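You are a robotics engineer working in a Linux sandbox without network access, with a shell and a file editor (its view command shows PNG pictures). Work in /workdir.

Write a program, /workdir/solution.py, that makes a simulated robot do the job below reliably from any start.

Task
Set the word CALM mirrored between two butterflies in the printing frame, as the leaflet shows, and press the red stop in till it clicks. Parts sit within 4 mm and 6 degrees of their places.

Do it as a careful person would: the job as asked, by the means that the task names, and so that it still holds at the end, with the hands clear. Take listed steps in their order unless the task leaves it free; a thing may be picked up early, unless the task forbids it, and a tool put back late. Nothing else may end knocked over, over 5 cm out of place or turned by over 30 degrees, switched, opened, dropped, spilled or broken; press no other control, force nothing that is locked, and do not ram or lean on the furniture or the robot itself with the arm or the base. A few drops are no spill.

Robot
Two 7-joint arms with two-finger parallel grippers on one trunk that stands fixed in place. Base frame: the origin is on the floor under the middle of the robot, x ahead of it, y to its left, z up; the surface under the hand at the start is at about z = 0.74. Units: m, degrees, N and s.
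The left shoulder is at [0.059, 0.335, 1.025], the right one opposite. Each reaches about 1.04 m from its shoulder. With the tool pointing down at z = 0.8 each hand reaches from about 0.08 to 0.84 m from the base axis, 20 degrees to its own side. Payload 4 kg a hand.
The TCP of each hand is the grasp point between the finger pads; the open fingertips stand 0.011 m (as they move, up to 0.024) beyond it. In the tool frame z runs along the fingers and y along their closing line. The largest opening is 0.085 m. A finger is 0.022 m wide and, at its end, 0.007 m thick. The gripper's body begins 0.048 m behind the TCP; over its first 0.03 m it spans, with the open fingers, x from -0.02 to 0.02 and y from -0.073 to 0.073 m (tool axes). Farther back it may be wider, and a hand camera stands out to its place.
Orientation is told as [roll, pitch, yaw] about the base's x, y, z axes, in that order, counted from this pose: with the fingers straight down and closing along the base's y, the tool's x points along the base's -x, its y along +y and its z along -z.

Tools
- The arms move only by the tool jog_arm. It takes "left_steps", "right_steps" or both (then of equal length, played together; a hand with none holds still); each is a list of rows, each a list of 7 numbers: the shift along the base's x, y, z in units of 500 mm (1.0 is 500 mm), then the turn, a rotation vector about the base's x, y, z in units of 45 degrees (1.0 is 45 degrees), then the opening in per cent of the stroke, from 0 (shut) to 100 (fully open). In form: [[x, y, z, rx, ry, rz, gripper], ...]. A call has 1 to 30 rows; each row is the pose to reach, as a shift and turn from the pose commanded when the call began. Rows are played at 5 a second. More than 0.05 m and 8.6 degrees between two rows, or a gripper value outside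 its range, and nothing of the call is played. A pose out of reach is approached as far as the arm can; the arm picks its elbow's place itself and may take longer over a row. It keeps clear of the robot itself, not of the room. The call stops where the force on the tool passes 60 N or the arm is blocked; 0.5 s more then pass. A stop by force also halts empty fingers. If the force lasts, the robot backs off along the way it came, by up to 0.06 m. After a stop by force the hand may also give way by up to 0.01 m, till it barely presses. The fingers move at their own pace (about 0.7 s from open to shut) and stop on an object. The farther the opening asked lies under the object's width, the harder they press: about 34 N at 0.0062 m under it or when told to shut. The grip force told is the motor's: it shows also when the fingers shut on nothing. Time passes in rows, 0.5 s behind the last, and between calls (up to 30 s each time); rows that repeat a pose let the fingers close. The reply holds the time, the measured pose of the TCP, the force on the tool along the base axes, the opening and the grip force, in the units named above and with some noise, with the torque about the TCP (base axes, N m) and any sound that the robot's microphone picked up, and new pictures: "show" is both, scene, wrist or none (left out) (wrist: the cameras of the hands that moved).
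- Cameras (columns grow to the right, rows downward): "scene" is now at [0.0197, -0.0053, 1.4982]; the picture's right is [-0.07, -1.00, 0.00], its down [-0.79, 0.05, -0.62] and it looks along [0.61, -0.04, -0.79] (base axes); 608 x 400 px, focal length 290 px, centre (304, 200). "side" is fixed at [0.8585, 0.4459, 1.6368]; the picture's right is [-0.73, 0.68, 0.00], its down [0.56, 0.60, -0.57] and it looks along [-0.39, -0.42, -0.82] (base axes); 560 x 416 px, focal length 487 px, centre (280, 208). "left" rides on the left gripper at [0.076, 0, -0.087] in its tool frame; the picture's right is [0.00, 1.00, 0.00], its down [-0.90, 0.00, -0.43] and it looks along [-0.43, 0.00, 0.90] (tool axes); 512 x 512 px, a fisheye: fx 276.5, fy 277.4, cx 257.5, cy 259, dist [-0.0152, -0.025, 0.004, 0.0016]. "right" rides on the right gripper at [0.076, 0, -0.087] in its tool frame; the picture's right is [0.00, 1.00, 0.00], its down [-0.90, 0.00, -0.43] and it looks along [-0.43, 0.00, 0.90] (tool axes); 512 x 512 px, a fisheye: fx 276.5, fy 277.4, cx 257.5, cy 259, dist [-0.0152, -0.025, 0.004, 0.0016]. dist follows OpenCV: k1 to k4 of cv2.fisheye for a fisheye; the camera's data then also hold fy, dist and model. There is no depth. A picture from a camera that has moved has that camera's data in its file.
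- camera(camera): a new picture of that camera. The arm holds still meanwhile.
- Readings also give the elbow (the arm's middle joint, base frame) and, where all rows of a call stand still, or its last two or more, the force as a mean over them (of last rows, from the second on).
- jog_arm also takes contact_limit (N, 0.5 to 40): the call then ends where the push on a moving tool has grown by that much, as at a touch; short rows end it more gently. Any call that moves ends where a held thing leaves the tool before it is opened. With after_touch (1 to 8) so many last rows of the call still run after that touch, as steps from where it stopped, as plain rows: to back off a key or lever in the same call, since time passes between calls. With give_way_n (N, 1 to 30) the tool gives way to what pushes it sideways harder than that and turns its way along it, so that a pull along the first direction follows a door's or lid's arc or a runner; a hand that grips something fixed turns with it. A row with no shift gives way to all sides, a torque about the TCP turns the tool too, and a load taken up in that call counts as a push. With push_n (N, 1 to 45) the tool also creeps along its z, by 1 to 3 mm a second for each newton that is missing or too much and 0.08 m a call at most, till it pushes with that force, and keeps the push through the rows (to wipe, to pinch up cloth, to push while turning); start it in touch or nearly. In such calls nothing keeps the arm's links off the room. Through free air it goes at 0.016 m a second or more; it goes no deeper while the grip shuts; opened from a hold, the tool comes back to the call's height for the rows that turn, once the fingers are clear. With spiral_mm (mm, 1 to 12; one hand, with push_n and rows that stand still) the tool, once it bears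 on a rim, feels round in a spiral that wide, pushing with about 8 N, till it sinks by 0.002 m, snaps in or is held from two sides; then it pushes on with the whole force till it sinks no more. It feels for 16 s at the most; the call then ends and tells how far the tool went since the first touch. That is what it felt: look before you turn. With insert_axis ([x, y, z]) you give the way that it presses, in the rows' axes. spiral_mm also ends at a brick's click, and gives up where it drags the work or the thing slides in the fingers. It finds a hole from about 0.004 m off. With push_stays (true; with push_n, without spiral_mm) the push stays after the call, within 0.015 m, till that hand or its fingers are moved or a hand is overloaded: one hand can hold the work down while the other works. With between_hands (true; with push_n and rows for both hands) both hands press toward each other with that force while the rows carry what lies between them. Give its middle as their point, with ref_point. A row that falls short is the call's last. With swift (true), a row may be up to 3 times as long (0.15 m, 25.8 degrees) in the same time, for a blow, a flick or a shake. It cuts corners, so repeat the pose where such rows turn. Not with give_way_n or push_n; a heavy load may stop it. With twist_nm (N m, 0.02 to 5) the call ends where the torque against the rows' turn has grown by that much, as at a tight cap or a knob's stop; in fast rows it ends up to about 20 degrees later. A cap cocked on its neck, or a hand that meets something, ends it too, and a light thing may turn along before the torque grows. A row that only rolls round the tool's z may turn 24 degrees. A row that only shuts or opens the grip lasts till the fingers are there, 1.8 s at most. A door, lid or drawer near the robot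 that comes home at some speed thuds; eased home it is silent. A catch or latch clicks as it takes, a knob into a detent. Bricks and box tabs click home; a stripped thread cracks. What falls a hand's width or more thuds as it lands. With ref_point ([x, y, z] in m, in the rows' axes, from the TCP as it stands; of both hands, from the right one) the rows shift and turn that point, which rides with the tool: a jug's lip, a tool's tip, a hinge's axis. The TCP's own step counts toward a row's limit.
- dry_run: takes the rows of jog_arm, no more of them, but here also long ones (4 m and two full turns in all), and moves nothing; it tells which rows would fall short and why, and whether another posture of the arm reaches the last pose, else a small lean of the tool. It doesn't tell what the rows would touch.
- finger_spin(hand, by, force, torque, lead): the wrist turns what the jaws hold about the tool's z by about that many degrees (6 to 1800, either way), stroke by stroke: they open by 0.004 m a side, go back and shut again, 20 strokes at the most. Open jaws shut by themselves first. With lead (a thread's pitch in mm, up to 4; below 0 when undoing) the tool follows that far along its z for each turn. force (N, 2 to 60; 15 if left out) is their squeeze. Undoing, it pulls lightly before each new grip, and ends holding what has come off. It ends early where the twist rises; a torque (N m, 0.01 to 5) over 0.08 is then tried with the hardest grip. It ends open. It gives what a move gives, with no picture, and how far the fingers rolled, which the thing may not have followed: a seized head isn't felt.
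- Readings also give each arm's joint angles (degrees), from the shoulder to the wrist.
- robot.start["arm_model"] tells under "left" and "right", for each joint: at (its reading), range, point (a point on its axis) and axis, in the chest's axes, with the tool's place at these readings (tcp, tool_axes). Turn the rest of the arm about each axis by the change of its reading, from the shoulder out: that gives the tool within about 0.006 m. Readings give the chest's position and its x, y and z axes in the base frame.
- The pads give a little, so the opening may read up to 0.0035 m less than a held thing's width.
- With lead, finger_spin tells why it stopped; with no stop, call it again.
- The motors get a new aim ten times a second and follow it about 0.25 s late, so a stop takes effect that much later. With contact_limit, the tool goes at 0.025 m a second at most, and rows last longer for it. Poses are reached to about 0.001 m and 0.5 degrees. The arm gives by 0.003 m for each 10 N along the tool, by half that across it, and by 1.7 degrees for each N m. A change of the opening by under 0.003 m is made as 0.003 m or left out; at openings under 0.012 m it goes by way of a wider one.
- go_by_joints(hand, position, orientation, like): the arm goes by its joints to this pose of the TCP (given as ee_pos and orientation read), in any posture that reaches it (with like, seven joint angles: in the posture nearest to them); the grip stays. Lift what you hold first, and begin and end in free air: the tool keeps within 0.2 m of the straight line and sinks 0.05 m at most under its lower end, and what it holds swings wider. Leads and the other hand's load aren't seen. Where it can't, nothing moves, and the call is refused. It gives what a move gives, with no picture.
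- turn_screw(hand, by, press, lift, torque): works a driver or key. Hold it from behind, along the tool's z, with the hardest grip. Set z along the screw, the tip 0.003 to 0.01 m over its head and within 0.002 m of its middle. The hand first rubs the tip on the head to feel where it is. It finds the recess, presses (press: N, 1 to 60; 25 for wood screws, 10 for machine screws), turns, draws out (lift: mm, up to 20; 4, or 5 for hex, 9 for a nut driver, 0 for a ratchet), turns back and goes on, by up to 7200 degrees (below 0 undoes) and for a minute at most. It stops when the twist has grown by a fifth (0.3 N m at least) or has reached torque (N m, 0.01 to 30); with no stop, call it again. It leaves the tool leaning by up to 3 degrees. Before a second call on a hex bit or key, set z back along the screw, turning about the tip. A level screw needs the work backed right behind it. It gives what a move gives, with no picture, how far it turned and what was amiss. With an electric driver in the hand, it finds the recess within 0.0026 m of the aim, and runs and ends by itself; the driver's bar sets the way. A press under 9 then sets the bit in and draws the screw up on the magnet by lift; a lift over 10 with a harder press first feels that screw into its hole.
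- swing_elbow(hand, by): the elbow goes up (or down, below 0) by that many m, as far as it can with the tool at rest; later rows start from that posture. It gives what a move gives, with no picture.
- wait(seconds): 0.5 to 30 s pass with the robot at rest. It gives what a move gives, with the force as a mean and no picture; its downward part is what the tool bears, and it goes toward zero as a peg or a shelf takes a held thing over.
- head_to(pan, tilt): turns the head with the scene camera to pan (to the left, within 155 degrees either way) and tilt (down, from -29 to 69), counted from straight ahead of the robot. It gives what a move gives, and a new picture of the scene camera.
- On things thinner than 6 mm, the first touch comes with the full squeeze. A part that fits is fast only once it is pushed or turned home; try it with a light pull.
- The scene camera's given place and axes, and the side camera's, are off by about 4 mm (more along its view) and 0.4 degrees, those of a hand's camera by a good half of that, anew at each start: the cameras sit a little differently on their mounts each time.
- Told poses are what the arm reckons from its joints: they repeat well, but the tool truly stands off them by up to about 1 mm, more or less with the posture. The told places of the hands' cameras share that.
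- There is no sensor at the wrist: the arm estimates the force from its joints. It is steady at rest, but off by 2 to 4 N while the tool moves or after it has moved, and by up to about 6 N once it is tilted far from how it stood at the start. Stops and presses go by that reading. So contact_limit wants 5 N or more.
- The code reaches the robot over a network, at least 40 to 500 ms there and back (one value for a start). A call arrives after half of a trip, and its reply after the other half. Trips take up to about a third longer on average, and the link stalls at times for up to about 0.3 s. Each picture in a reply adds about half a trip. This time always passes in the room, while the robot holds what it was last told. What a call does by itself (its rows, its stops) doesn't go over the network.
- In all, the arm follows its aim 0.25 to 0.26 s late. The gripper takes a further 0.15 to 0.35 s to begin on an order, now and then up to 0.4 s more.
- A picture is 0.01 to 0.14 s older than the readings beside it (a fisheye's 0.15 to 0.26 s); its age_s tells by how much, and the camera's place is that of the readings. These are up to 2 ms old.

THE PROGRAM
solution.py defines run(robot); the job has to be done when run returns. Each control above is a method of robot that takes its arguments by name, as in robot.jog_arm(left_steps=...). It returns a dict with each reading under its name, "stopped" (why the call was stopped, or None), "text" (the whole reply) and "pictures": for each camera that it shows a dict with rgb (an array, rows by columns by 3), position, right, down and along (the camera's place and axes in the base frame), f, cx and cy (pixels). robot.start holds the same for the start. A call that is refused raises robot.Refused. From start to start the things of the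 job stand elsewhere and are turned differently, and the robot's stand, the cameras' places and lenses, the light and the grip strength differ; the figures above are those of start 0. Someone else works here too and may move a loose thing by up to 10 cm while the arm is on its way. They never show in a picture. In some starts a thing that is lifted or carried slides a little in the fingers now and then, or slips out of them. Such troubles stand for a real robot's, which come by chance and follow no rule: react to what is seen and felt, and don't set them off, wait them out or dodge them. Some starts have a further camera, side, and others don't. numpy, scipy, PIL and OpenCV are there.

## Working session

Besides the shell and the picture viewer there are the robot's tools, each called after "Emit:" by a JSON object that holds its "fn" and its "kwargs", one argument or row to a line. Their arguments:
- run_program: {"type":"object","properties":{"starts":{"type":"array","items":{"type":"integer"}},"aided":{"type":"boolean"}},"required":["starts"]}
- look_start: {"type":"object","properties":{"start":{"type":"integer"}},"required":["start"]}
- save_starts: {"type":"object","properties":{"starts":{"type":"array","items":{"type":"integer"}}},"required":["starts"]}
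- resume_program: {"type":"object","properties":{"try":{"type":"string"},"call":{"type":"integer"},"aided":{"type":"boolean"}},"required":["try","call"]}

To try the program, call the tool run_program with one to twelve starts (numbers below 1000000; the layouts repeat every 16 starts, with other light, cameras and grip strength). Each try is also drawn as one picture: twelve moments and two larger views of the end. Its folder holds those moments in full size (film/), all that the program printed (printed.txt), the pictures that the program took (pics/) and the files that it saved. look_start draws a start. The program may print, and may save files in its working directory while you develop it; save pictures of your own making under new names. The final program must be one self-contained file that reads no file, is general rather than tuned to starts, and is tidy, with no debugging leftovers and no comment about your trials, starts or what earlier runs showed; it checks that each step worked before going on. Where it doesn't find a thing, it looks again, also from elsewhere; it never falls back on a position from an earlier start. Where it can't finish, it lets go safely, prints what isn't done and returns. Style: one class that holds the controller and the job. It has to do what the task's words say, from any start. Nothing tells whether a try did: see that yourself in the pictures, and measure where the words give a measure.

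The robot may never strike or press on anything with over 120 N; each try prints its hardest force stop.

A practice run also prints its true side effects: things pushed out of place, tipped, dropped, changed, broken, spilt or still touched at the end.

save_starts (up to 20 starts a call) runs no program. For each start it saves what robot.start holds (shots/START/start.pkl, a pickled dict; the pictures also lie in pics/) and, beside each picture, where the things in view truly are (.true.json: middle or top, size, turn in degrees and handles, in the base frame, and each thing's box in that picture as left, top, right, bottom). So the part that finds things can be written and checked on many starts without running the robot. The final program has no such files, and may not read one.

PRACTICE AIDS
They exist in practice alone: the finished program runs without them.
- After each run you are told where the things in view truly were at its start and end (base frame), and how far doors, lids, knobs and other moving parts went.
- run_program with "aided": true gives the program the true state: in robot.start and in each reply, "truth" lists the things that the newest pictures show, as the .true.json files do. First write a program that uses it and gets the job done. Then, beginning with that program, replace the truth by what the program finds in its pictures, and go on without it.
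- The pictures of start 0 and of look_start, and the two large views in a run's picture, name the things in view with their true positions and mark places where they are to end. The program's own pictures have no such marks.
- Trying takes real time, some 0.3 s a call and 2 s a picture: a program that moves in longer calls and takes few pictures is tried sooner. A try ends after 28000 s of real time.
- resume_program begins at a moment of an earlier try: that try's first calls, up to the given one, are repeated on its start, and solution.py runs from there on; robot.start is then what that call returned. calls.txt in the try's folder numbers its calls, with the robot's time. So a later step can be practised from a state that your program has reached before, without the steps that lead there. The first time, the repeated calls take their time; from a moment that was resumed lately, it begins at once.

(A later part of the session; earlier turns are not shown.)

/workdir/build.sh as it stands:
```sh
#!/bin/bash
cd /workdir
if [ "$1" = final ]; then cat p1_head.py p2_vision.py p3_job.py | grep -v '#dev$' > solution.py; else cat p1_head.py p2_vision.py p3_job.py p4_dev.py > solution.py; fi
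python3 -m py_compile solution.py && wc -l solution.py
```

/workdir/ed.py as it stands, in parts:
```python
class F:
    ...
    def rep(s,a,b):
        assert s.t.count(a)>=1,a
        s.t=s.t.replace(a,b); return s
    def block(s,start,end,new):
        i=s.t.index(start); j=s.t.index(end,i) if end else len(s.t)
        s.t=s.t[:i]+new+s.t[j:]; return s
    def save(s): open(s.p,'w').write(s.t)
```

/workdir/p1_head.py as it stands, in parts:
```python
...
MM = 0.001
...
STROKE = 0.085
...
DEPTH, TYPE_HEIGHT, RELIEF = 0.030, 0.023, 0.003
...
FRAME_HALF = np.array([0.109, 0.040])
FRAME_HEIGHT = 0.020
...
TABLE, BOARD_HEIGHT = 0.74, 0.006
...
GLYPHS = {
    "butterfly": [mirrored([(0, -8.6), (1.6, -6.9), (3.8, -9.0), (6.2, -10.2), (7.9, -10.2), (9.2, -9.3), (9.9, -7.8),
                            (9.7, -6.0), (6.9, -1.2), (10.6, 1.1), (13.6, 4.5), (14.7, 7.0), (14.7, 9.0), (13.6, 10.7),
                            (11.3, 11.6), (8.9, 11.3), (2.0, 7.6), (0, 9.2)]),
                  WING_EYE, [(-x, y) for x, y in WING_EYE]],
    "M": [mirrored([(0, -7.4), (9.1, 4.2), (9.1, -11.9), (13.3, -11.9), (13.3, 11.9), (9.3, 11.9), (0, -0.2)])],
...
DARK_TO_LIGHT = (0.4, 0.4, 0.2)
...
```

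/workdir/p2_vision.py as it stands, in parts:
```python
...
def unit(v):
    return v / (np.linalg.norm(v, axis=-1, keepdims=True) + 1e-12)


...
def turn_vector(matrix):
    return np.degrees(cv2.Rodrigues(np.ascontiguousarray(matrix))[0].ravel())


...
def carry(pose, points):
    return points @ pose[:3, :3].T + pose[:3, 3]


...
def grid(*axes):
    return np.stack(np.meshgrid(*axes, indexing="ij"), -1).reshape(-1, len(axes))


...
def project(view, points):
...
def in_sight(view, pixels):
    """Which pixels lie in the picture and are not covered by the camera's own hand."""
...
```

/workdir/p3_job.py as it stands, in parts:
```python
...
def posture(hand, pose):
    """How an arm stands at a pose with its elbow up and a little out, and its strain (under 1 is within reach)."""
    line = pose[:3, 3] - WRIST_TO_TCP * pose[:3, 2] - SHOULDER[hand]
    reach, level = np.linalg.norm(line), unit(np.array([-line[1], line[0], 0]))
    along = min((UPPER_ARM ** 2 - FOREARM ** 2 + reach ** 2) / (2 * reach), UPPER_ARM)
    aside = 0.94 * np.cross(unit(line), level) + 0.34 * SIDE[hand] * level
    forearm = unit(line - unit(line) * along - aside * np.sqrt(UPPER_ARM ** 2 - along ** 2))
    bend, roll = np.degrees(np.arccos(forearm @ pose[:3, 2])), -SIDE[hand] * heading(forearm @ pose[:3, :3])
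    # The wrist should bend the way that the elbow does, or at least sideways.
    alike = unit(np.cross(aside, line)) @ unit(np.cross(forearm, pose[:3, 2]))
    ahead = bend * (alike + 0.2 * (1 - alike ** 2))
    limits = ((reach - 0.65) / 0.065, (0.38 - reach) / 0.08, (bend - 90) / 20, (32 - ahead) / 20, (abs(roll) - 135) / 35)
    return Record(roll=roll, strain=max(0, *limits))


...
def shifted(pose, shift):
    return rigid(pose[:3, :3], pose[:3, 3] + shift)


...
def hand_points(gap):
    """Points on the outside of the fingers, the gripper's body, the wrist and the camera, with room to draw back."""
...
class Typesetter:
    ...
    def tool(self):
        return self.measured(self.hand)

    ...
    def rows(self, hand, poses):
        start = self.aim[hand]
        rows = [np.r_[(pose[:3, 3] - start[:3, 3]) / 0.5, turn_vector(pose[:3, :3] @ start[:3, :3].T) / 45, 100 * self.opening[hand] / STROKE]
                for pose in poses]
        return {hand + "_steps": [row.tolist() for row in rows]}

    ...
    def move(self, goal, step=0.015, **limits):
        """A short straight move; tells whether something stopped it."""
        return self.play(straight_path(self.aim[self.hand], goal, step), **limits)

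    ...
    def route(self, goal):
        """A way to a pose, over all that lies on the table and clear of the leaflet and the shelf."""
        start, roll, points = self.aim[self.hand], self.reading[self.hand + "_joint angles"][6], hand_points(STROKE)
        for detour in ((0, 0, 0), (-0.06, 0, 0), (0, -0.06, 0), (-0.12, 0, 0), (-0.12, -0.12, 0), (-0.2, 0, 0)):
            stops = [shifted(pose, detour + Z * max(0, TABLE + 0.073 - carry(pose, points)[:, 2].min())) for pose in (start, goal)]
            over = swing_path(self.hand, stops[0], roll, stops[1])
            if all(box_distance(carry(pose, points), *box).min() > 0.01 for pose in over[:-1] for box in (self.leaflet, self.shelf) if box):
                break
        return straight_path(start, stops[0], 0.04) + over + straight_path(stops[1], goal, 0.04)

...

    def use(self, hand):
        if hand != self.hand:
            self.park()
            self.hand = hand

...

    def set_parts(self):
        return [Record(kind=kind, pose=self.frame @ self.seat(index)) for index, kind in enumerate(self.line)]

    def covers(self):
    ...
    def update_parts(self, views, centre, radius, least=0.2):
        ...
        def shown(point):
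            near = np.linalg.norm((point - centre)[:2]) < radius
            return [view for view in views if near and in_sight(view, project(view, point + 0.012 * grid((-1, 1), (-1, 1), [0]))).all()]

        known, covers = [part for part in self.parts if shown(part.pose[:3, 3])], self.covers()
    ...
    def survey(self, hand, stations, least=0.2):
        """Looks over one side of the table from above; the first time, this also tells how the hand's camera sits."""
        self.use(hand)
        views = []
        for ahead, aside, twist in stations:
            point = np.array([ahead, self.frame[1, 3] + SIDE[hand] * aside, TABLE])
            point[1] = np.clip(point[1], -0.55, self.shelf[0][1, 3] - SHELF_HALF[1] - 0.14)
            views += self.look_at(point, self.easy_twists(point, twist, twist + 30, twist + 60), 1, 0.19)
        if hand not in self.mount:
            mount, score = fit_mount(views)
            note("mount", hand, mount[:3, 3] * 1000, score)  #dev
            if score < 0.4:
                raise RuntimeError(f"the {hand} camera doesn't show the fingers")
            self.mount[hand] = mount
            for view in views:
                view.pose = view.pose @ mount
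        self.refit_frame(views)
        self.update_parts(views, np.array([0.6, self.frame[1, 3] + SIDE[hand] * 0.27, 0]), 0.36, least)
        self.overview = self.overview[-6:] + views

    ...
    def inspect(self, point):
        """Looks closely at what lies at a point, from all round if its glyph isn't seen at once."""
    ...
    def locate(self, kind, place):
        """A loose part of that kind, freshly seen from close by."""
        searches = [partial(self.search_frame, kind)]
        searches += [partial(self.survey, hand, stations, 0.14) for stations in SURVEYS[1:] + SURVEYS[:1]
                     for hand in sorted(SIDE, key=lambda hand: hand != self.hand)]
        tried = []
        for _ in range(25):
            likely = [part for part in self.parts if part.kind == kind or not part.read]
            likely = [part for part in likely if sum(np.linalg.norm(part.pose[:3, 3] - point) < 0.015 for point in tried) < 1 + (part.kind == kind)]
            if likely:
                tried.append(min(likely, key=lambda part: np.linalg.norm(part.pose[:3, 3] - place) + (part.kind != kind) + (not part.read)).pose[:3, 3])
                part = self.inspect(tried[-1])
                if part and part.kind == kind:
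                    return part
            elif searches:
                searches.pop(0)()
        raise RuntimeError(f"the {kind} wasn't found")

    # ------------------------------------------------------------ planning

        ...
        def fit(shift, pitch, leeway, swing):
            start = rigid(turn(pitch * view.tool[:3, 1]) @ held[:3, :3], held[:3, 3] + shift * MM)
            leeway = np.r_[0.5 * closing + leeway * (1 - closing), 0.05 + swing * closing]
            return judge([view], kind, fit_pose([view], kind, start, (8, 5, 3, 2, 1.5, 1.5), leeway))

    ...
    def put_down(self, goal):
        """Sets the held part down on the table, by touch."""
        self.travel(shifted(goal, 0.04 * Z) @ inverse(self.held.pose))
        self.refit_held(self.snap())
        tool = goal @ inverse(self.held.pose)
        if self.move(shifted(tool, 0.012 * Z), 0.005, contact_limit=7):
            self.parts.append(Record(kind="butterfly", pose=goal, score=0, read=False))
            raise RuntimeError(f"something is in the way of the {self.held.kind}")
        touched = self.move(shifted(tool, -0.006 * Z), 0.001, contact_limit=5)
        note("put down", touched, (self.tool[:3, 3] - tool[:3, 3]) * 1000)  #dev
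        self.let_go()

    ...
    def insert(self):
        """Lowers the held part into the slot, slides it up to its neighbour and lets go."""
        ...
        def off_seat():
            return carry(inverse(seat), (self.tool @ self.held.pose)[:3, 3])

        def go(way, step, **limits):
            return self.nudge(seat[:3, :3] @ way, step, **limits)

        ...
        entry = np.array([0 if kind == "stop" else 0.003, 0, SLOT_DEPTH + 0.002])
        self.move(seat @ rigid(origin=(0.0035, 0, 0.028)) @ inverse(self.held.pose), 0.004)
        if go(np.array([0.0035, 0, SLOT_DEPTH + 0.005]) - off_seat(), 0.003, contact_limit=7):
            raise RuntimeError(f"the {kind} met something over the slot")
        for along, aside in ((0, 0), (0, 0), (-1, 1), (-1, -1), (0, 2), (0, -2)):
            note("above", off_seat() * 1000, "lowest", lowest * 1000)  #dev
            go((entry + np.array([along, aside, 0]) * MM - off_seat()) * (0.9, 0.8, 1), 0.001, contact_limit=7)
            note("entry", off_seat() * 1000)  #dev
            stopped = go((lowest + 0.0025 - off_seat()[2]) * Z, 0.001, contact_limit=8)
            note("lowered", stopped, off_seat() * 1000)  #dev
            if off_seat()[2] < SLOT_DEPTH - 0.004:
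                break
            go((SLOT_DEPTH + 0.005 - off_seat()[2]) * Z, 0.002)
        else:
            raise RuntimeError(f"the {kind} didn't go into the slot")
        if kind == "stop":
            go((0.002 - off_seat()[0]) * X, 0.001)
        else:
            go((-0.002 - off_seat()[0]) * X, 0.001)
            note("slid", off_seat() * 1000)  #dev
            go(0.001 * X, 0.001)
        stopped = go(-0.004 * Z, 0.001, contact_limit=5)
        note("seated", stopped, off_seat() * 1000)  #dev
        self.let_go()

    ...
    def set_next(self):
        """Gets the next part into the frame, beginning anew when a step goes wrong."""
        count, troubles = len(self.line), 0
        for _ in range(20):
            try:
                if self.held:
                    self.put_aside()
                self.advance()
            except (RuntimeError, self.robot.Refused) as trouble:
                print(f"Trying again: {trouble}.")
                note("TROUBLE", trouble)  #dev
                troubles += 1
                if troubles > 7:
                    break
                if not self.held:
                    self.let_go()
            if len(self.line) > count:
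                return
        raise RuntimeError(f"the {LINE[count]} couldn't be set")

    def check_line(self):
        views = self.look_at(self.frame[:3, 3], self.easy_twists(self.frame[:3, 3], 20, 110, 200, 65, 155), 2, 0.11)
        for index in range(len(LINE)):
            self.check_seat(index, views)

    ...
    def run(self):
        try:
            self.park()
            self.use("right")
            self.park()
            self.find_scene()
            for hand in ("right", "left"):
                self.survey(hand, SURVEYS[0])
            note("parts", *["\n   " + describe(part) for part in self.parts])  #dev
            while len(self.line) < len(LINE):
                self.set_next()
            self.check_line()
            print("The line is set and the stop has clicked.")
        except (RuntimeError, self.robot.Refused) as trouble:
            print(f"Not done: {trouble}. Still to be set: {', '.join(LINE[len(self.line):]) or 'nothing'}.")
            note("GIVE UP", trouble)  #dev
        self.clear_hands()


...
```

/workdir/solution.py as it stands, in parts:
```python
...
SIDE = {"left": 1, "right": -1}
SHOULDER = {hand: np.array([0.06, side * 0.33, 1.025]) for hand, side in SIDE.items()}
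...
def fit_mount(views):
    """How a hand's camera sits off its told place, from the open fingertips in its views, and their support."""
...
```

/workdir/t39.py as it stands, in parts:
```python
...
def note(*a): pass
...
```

```bash
cd /workdir && cat > t43.py <<'E'
import re,glob,sys,numpy as np
for f in sorted(glob.glob('runs/024*/log.txt')):
    rows=[]
    for l in open(f):
        m=re.search(r'\. ([lr]) \d+ .*?\[([^\]]*)\] \[([^\]]*)\] F .* E \[([^\]]*)\]',l)
        if m:
            rows.append((m[1],np.array(m[2].split(),float)/1000,np.array(m[4].split(),float)))
    E=np.array([r[2] for r in rows]); P=np.array([r[1] for r in rows])
    d=np.hypot(E[:,0],E[:,1]); i=d.argmin(); j=E[:,2].argmin(); k=E[:,1].argmax(); n=E[:,1].argmin()
    print(f[9:16],'axis %.2f'%d[i],rows[i][0],P[i].round(2),E[i],'| low',E[j],'| left',E[k],'| right',E[n])
E
python3 t43.py; cat t39.py
```

```text
start23 axis 0.34 r [0.59 0.03 0.86] [ 0.32 -0.1   1.27] | low [ 0.47 -0.35  1.13] | left [0.34 0.48 1.3 ] | right [ 0.27 -0.52  1.33]
start25 axis 0.36 r [0.63 0.05 0.86] [ 0.35 -0.09  1.22] | low [ 0.46 -0.31  1.14] | left [0.11 0.49 1.41] | right [ 0.33 -0.48  1.31]
start26 axis 0.27 r [0.43 0.29 0.81] [ 0.27 -0.01  1.21] | low [ 0.48 -0.37  1.02] | left [0.1  0.43 1.43] | right [ 0.24 -0.58  1.31]
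start28 axis 0.25 r [ 0.43 -0.01  0.84] [ 0.22 -0.11  1.35] | low [0.48 0.35 1.05] | left [0.18 0.6  1.32] | right [ 0.26 -0.55  1.32]
start29 axis 0.26 r [ 0.37 -0.03  0.84] [ 0.21 -0.16  1.38] | low [ 0.48 -0.36  1.06] | left [0.17 0.59 1.34] | right [ 0.34 -0.52  1.28]
start31 axis 0.30 l [ 0.37 -0.06  0.83] [0.3  0.05 1.23] | low [0.48 0.35 1.08] | left [0.13 0.53 1.39] | right [ 0.13 -0.53  1.39]
start32 axis 0.18 r [ 0.35 -0.02  0.83] [ 0.15 -0.1   1.37] | low [ 0.47 -0.33  1.1 ] | left [0.31 0.51 1.31] | right [ 0.33 -0.52  1.28]
start36 axis 0.24 r [ 0.35 -0.    0.84] [ 0.19 -0.14  1.38] | low [0.48 0.28 1.06] | left [0.14 0.55 1.37] | right [ 0.28 -0.68  1.1 ]
start37 axis 0.30 r [ 0.4  -0.02  0.79] [ 0.26 -0.15  1.35] | low [ 0.17 -0.72  1.14] | left [0.13 0.54 1.38] | right [ 0.15 -0.72  1.17]
start39 axis 0.31 r [ 0.4  -0.01  0.81] [ 0.26 -0.16  1.35] | low [0.48 0.35 1.08] | left [0.11 0.5  1.41] | right [ 0.14 -0.55  1.38]
start44 axis 0.28 l [ 0.42 -0.    0.82] [0.26 0.09 1.3 ] | low [ 0.45 -0.48  1.03] | left [0.17 0.59 1.34] | right [ 0.26 -0.61  1.26]
start46 axis 0.25 r [ 0.4  -0.02  0.82] [ 0.21 -0.13  1.36] | low [ 0.47 -0.4   1.03] | left [0.11 0.49 1.41] | right [ 0.43 -0.51  1.13]
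from dv import *
import sys
def note(*a): pass
exec(open('p3_job.py').read())
rng=np.random.default_rng(int(sys.argv[1]))
for s in map(int,sys.argv[2:]):
    S=pickle.load(open(f'shots/{s}/start.pkl','rb'))
    job=Typesetter(Record(start=S,head_to=lambda **k:S)); 
    try: job.find_scene()
    except RuntimeError as e: print(s,e); continue
    T=truth(s); fr=[t for t in T if t['name']=='printing frame'][0]
    job.frame=rigid(turn(fr['yaw']*Z),(*fr['centre'][:2],0.76))
    boards=[np.array(t['centre']) for t in T if 'board' in t['name']]
    end=job.shelf[0][1,3]-0.4
    bad=[];n=hard=0; t0=time.time()
    for k in range(40):
        kind=LINE[min(6,rng.integers(12))]; job.line=list(LINE[:LINE.index(kind)])
        b=boards[rng.integers(len(boards))]; p=b[:2]+rng.uniform(-0.16,0.16,2)
        if k%3==0: p=np.array([0.42,job.frame[1,3]])+rng.uniform(-0.08,0.08,2)
        face=FACES[rng.integers(6) if k%3==0 or kind=='stop' else 0]
        up=turn(face)[2].round()
        pose=rigid(turn(rng.uniform(0,360)*Z)@turn(face),(*p,0.746+abs(up)@half_size(kind)+(0.003 if up[2]<0 else 0)))
        if box_distance(pose[:3,3],job.frame,np.r_[FRAME_HALF,0.03])<0.025 or box_distance(pose[:3,3],*job.leaflet)<0.03: continue
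        part=Record(kind=kind,pose=pose,read=True); job.parts=[part]; n+=1
        plans=job.plans_to_set(part,job.poses_of(part)) or job.plans_to_stage(part,job.poses_of(part))
        hard+=bool(plans) and plans[0].cost>9 and up[2]==0
        if not plans: bad.append((kind,p,up,round(end-p[1],3),round(box_distance(pose[:3,3],*job.leaflet),3)))
    print(s,round(end,3),n,hard,bad,round(time.time()-t0),flush=True)
```

```bash
cd /workdir && cat ed.py && cp p3_job.py p3_bak24.py && (python3 t39.py 5 0 1 2 3 > /tmp/a0.txt & python3 t39.py 5 4 5 6 7 > /tmp/a1.txt &  python3 t39.py 5 8 9 10 11 > /tmp/a2.txt & python3 t39.py 5 12 13 14 15 > /tmp/a3.txt; wait); cat /tmp/a?.txt | cut -c1-300; nproc
```

```text
class F:
    def __init__(s,p): s.p=p; s.t=open(p).read()
    def rep(s,a,b):
        assert s.t.count(a)>=1,a
        s.t=s.t.replace(a,b); return s
    def block(s,start,end,new):
        i=s.t.index(start); j=s.t.index(end,i) if end else len(s.t)
        s.t=s.t[:i]+new+s.t[j:]; return s
    def save(s): open(s.p,'w').write(s.t)
0 0.543 40 0 [] 92
1 0.525 40 0 [] 87
2 0.477 38 0 [] 75
3 0.582 38 2 [] 64
4 0.591 40 3 [] 87
5 0.42 40 2 [] 68
6 0.426 38 0 [] 70
7 0.579 40 0 [] 90
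8 0.588 38 1 [] 73
9 0.585 40 0 [] 92
10 0.522 40 0 [] 98
11 0.591 40 0 [] 70
12 0.429 38 0 [] 70
13 0.573 37 0 [] 97
14 0.537 40 1 [] 83
15 0.597 40 3 [] 64
2
```

```bash
cd /workdir && cat > /tmp/e.py <<'E'
import sys; sys.path.insert(0,'/workdir')
from ed import F
f=F('/workdir/p3_job.py')
f.rep('''    limits = ((reach - 0.65) / 0.065, (0.38 - reach) / 0.08, (bend - 90) / 20, (32 - ahead) / 20, (abs(roll) - 135) / 35)
''','''    across = -SIDE[hand] * (SHOULDER[hand] + line)[1]
    limits = ((reach - 0.65) / 0.065, (0.38 - reach) / 0.08, (across - 0.1) / 0.13,
              (bend - 90) / 20, (32 - ahead) / 20, (abs(roll) - 135) / 35)
''')
f.rep('''            self.parts.append(Record(kind="butterfly", pose=goal, score=0, read=False))
''','''            # Whatever lies there counts as an unread part from now on, so that another spot is chosen.
            self.parts.append(Record(kind=self.held.kind, pose=goal, score=0, read=False))
''')
f.rep('''        touched = self.move(shifted(tool, -0.006 * Z), 0.001, contact_limit=5)
        note("put down", touched, ''','''        self.move(shifted(tool, -0.006 * Z), 0.001, contact_limit=5)
        note("put down", ''')
f.rep('''            stopped = go((lowest + 0.0025 - off_seat()[2]) * Z, 0.001, contact_limit=8)
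            note("lowered", stopped, ''','''            go((lowest + 0.0025 - off_seat()[2]) * Z, 0.001, contact_limit=8)
            note("lowered", ''')
f.rep('''        stopped = go(-0.004 * Z, 0.001, contact_limit=5)
        note("seated", stopped, ''','''        go(-0.004 * Z, 0.001, contact_limit=5)
        note("seated", ''')
f.rep('''        if hand not in self.mount:
            mount, score = fit_mount(views)
''','''        if not views:
            raise RuntimeError(f"the {hand} hand can't look over the table")
        if hand not in self.mount:
            mount, score = fit_mount(views)
''')
f.rep('''        except (RuntimeError, self.robot.Refused) as trouble:
            print(f"Not done''','''        except Exception as trouble:
            print(f"Not done''')
f.rep('''            note("GIVE UP", trouble)  #dev''','''            note("GIVE UP", traceback.format_exc())  #dev''')
f.save()
E
python3 /tmp/e.py && ./build.sh final && cat > lint.py <<'E'
import ast,re,collections
src=open('solution.py').read(); t=ast.parse(src)
loads=collections.Counter()
for n in ast.walk(t):
    if isinstance(n,ast.Name) and isinstance(n.ctx,ast.Load): loads[n.id]+=1
    if isinstance(n,ast.Attribute) and isinstance(n.ctx,ast.Load): loads[n.attr]+=1
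for n in t.body:
    names=[]
    if isinstance(n,(ast.FunctionDef,ast.ClassDef)): names=[n.name]
    if isinstance(n,ast.ClassDef): names+=[m.name for m in n.body if isinstance(m,ast.FunctionDef)]
    if isinstance(n,ast.Assign): names=[x.id for a in n.targets for x in ast.walk(a) if isinstance(x,ast.Name)]
    if isinstance(n,(ast.Import,ast.ImportFrom)): names=[a.asname or a.name for a in n.names]
    for x in names:
        if not loads[x]: print('unused',x)
for f in ast.walk(t):
    if isinstance(f,ast.FunctionDef):
        st={n.id for n in ast.walk(f) if isinstance(n,ast.Name) and isinstance(n.ctx,ast.Store)}|{a.arg for a in f.args.args}
        ld={n.id for n in ast.walk(f) if isinstance(n,ast.Name) and isinstance(n.ctx,ast.Load)}
        if st-ld-{'_','self'}: print('unused local',f.name,st-ld)
        if not ast.get_docstring(f): print('   nodoc',f.name,end='')
print()
for n in ast.walk(t):
    if isinstance(n,ast.Call) and getattr(n.func,'id','')=='Record':
        for k in n.keywords:
            if k.arg and not loads[k.arg]: print('unused field',k.arg)
print('long',[(i+1,len(l)) for i,l in enumerate(src.split('\n')) if len(l)>140])
print([l for l in src.split('\n') if re.search(r'note\(|describe|keep\(|truth|pickle|open\(',l)])
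E
python3 lint.py; (python3 t39.py 5 0 1 2 3 4 5 6 7 > /tmp/b0.txt & python3 t39.py 5 8 9 10 11 12 13 14 15 > /tmp/b1.txt; wait); cat /tmp/b?.txt | cut -c1-300
```

```text
1410 solution.py
unused __init__
   nodoc unit   nodoc turn_vector   nodoc inverse   nodoc carry   nodoc heading   nodoc grid   nodoc relief   nodoc project   nodoc correlation   nodoc straight_path   nodoc shifted   nodoc tilt   nodoc lies_flat   nodoc grip_width   nodoc box_of   nodoc run   nodoc __init__   nodoc measured   nodoc tool   nodoc gap   nodoc rows   nodoc nudge   nodoc set_fingers   nodoc park   nodoc use   nodoc nearer_hand   nodoc set_parts   nodoc nearest_part   nodoc check_line   nodoc run   nodoc shown   nodoc fit   nodoc off_seat   nodoc go
long [(371, 144), (754, 142), (1014, 148), (1016, 152), (1062, 143), (1285, 159)]
[]
0 0.543 40 0 [] 43
1 0.525 40 0 [] 43
2 0.477 38 2 [] 39
3 0.582 38 2 [] 31
4 0.591 40 1 [] 42
5 0.42 39 1 [] 25
6 0.426 40 1 [] 36
7 0.579 38 0 [] 69
8 0.588 38 1 [] 35
9 0.585 40 0 [] 46
10 0.522 40 1 [] 51
11 0.591 40 0 [] 40
12 0.429 39 2 [] 33
13 0.573 40 1 [] 39
14 0.537 40 1 [] 38
15 0.597 40 2 [] 48
```

```bash
cd /workdir && awk 'length>135 {print FILENAME": "FNR": "$0}' p1_head.py p2_vision.py p3_job.py | grep -v '#dev$'
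```

```text
p2_vision.py: 216:             lines += [(point * flip, unit(points[-1] - points[0]) * flip, np.multiply(outward, flip), DARK_TO_LIGHT) for point in points]
p2_vision.py: 276:                 slopes.append(np.hstack([slope @ pose[:3, :3] * MM, np.radians(twist @ pose[:3, :3]), np.sign(edges[3].sum(1, keepdims=True))]))
p3_job.py: 125:         rows = [np.r_[(pose[:3, 3] - start[:3, 3]) / 0.5, turn_vector(pose[:3, :3] @ start[:3, :3].T) / 45, 100 * self.opening[hand] / STROKE]
p3_job.py: 158:             if all(box_distance(carry(pose, points), *box).min() > 0.01 for pose in over[:-1] for box in (self.leaflet, self.shelf) if box):
p3_job.py: 207:         boxes = [(shifted(self.frame, -Z * FRAME_HEIGHT / 2), np.r_[FRAME_HALF, FRAME_HEIGHT / 2]), self.leaflet, self.shelf, self.board]
p3_job.py: 319:             return [view for view in views if near and in_sight(view, project(view, point + 0.012 * grid((-1, 1), (-1, 1), [0]))).all()]
p3_job.py: 393:             likely = [part for part in likely if sum(np.linalg.norm(part.pose[:3, 3] - point) < 0.015 for point in tried) < 1 + (part.kind == kind)]
p3_job.py: 395:                 tried.append(min(likely, key=lambda part: np.linalg.norm(part.pose[:3, 3] - place) + (part.kind != kind) + (not part.read)).pose[:3, 3])
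p3_job.py: 441:                     plans.append(Record(hand=hand, pose=pose, grip=grip, width=DEPTH, opening=opening[0], goal=seat, to_frame=True, cost=cost))
p3_job.py: 487:         usable = (share > 0.17) & (carry(pose, corners)[..., 2].min(1) > TABLE + 0.003) & ((corners @ up).min(1) > 0.003 - abs(up) @ half)
p3_job.py: 566:         swung = max((fit(view.tool[:3, :3] @ shift, pitch, 5, 10) for shift in (0 * Z, 5 * Z, 5 * X, -5 * X) for pitch in (0, -12, 12)),
p3_job.py: 675:         return fit.score > (0.55 if kind in GLYPHS else 0.45) and np.linalg.norm(off[:3, 3] - X * MM) < 0.0035 and np.linalg.norm(turn_vector(off[:3, :3])) < 5
```

```bash
cd /workdir && cat > /tmp/e.py <<'E'
import sys; sys.path.insert(0,'/workdir')
from ed import F
f=F('/workdir/p2_vision.py')
f.rep('''            lines += [(point * flip, unit(points[-1] - points[0]) * flip, np.multiply(outward, flip), DARK_TO_LIGHT) for point in points]
''','''            along = unit(points[-1] - points[0]) * flip
            lines += [(point * flip, along, np.multiply(outward, flip), DARK_TO_LIGHT) for point in points]
''')
f.rep('''                slopes.append(np.hstack([slope @ pose[:3, :3] * MM, np.radians(twist @ pose[:3, :3]), np.sign(edges[3].sum(1, keepdims=True))]))
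''','''                spread = np.sign(edges[3].sum(1, keepdims=True))
                slopes.append(np.hstack([slope @ pose[:3, :3] * MM, np.radians(twist @ pose[:3, :3]), spread]))
''')
f.save()
f=F('/workdir/p3_job.py')
f.rep('''        start = self.aim[hand]
        rows = [np.r_[(pose[:3, 3] - start[:3, 3]) / 0.5, turn_vector(pose[:3, :3] @ start[:3, :3].T) / 45, 100 * self.opening[hand] / STROKE]
                for pose in poses]
''','''        """These poses as the steps of one call, counted from where the hand was last sent."""
        start, opening = self.aim[hand], 100 * self.opening[hand] / STROKE
        rows = [np.r_[(pose[:3, 3] - start[:3, 3]) / 0.5, turn_vector(pose[:3, :3] @ start[:3, :3].T) / 45, opening] for pose in poses]
''')
f.rep('''        start, roll, points = self.aim[self.hand], self.reading[self.hand + "_joint angles"][6], hand_points(STROKE)
''','''        start, roll, points = self.aim[self.hand], self.reading[self.hand + "_joint angles"][6], hand_points(STROKE)
        boxes = [box for box in (self.leaflet, self.shelf) if box]
''')
f.rep('''for pose in over[:-1] for box in (self.leaflet, self.shelf) if box):''','''for pose in over[:-1] for box in boxes):''')
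f.rep('''        boxes = [(shifted(self.frame, -Z * FRAME_HEIGHT / 2), np.r_[FRAME_HALF, FRAME_HEIGHT / 2]), self.leaflet, self.shelf, self.board]
''','''        frame = shifted(self.frame, -Z * FRAME_HEIGHT / 2), np.r_[FRAME_HALF, FRAME_HEIGHT / 2]
        boxes = [frame, self.leaflet, self.shelf, self.board]
''')
f.rep('''            near = np.linalg.norm((point - centre)[:2]) < radius
            return [view for view in views if near and in_sight(view, project(view, point + 0.012 * grid((-1, 1), (-1, 1), [0]))).all()]
''','''            near, corners = np.linalg.norm((point - centre)[:2]) < radius, point + 0.012 * grid((-1, 1), (-1, 1), [0])
            return [view for view in views if near and in_sight(view, project(view, corners)).all()]
''')
f.block('''        tried = []
        for _ in range(25):''','''                part = self.inspect(tried[-1])''','''        tried = []

        def worth_a_look(part):
            looks = sum(np.linalg.norm(part.pose[:3, 3] - point) < 0.015 for point in tried)
            return looks < 2 if part.kind == kind else looks < 1 and not part.read

        def rank(part):
            return np.linalg.norm(part.pose[:3, 3] - place) + (part.kind != kind) + (not part.read)

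        for _ in range(25):
            likely = list(filter(worth_a_look, self.parts))
            if likely:
                tried.append(min(likely, key=rank).pose[:3, 3])
''')
f.rep('''                    plans.append(Record(hand=hand, pose=pose, grip=grip, width=DEPTH, opening=opening[0], goal=seat, to_frame=True, cost=cost))
''','''                    plans.append(Record(hand=hand, pose=pose, grip=grip, width=DEPTH, opening=opening[0],
                                        goal=seat, to_frame=True, cost=cost))
''')
f.rep('''        usable = (share > 0.17) & (carry(pose, corners)[..., 2].min(1) > TABLE + 0.003) & ((corners @ up).min(1) > 0.003 - abs(up) @ half)
''','''        room_now, room_then = carry(pose, corners)[..., 2].min(1) - TABLE, (corners @ up).min(1) + abs(up) @ half
        usable = (share > 0.17) & (room_now > 0.003) & (room_then > 0.003)
''')
f.rep('''        swung = max((fit(view.tool[:3, :3] @ shift, pitch, 5, 10) for shift in (0 * Z, 5 * Z, 5 * X, -5 * X) for pitch in (0, -12, 12)),
                    key=lambda fit: fit.score)
''','''        starts = itertools.product((0 * Z, 5 * Z, 5 * X, -5 * X), (0, -12, 12))
        swung = max((fit(view.tool[:3, :3] @ shift, pitch, 5, 10) for shift, pitch in starts), key=lambda fit: fit.score)
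''')
f.rep('''        return fit.score > (0.55 if kind in GLYPHS else 0.45) and np.linalg.norm(off[:3, 3] - X * MM) < 0.0035 and np.linalg.norm(turn_vector(off[:3, :3])) < 5
''','''        in_place = np.linalg.norm(off[:3, 3] - X * MM) < 0.0035 and np.linalg.norm(turn_vector(off[:3, :3])) < 5
        return in_place and fit.score > (0.55 if kind in GLYPHS else 0.45)
''')
f.rep('''    def check_line(self):
''','''    def check_line(self):
        """Looks at the whole line once more."""
''')
f.rep('''    def use(self, hand):
''','''    def use(self, hand):
        """Makes this the working hand; the other one is parked."""
''')
f.rep('''    def set_parts(self):
''','''    def set_parts(self):
        """The parts that are in the frame already."""
''')
f.save()
E
python3 /tmp/e.py && ./build.sh final && python3 lint.py | tail -3 && ./build.sh
```

```text
1427 solution.py
   nodoc unit   nodoc turn_vector   nodoc inverse   nodoc carry   nodoc heading   nodoc grid   nodoc relief   nodoc project   nodoc correlation   nodoc straight_path   nodoc shifted   nodoc tilt   nodoc lies_flat   nodoc grip_width   nodoc box_of   nodoc run   nodoc __init__   nodoc measured   nodoc tool   nodoc gap   nodoc nudge   nodoc set_fingers   nodoc park   nodoc nearer_hand   nodoc nearest_part   nodoc run   nodoc shown   nodoc worth_a_look   nodoc rank   nodoc fit   nodoc off_seat   nodoc go
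long []
[]
1492 solution.py
```

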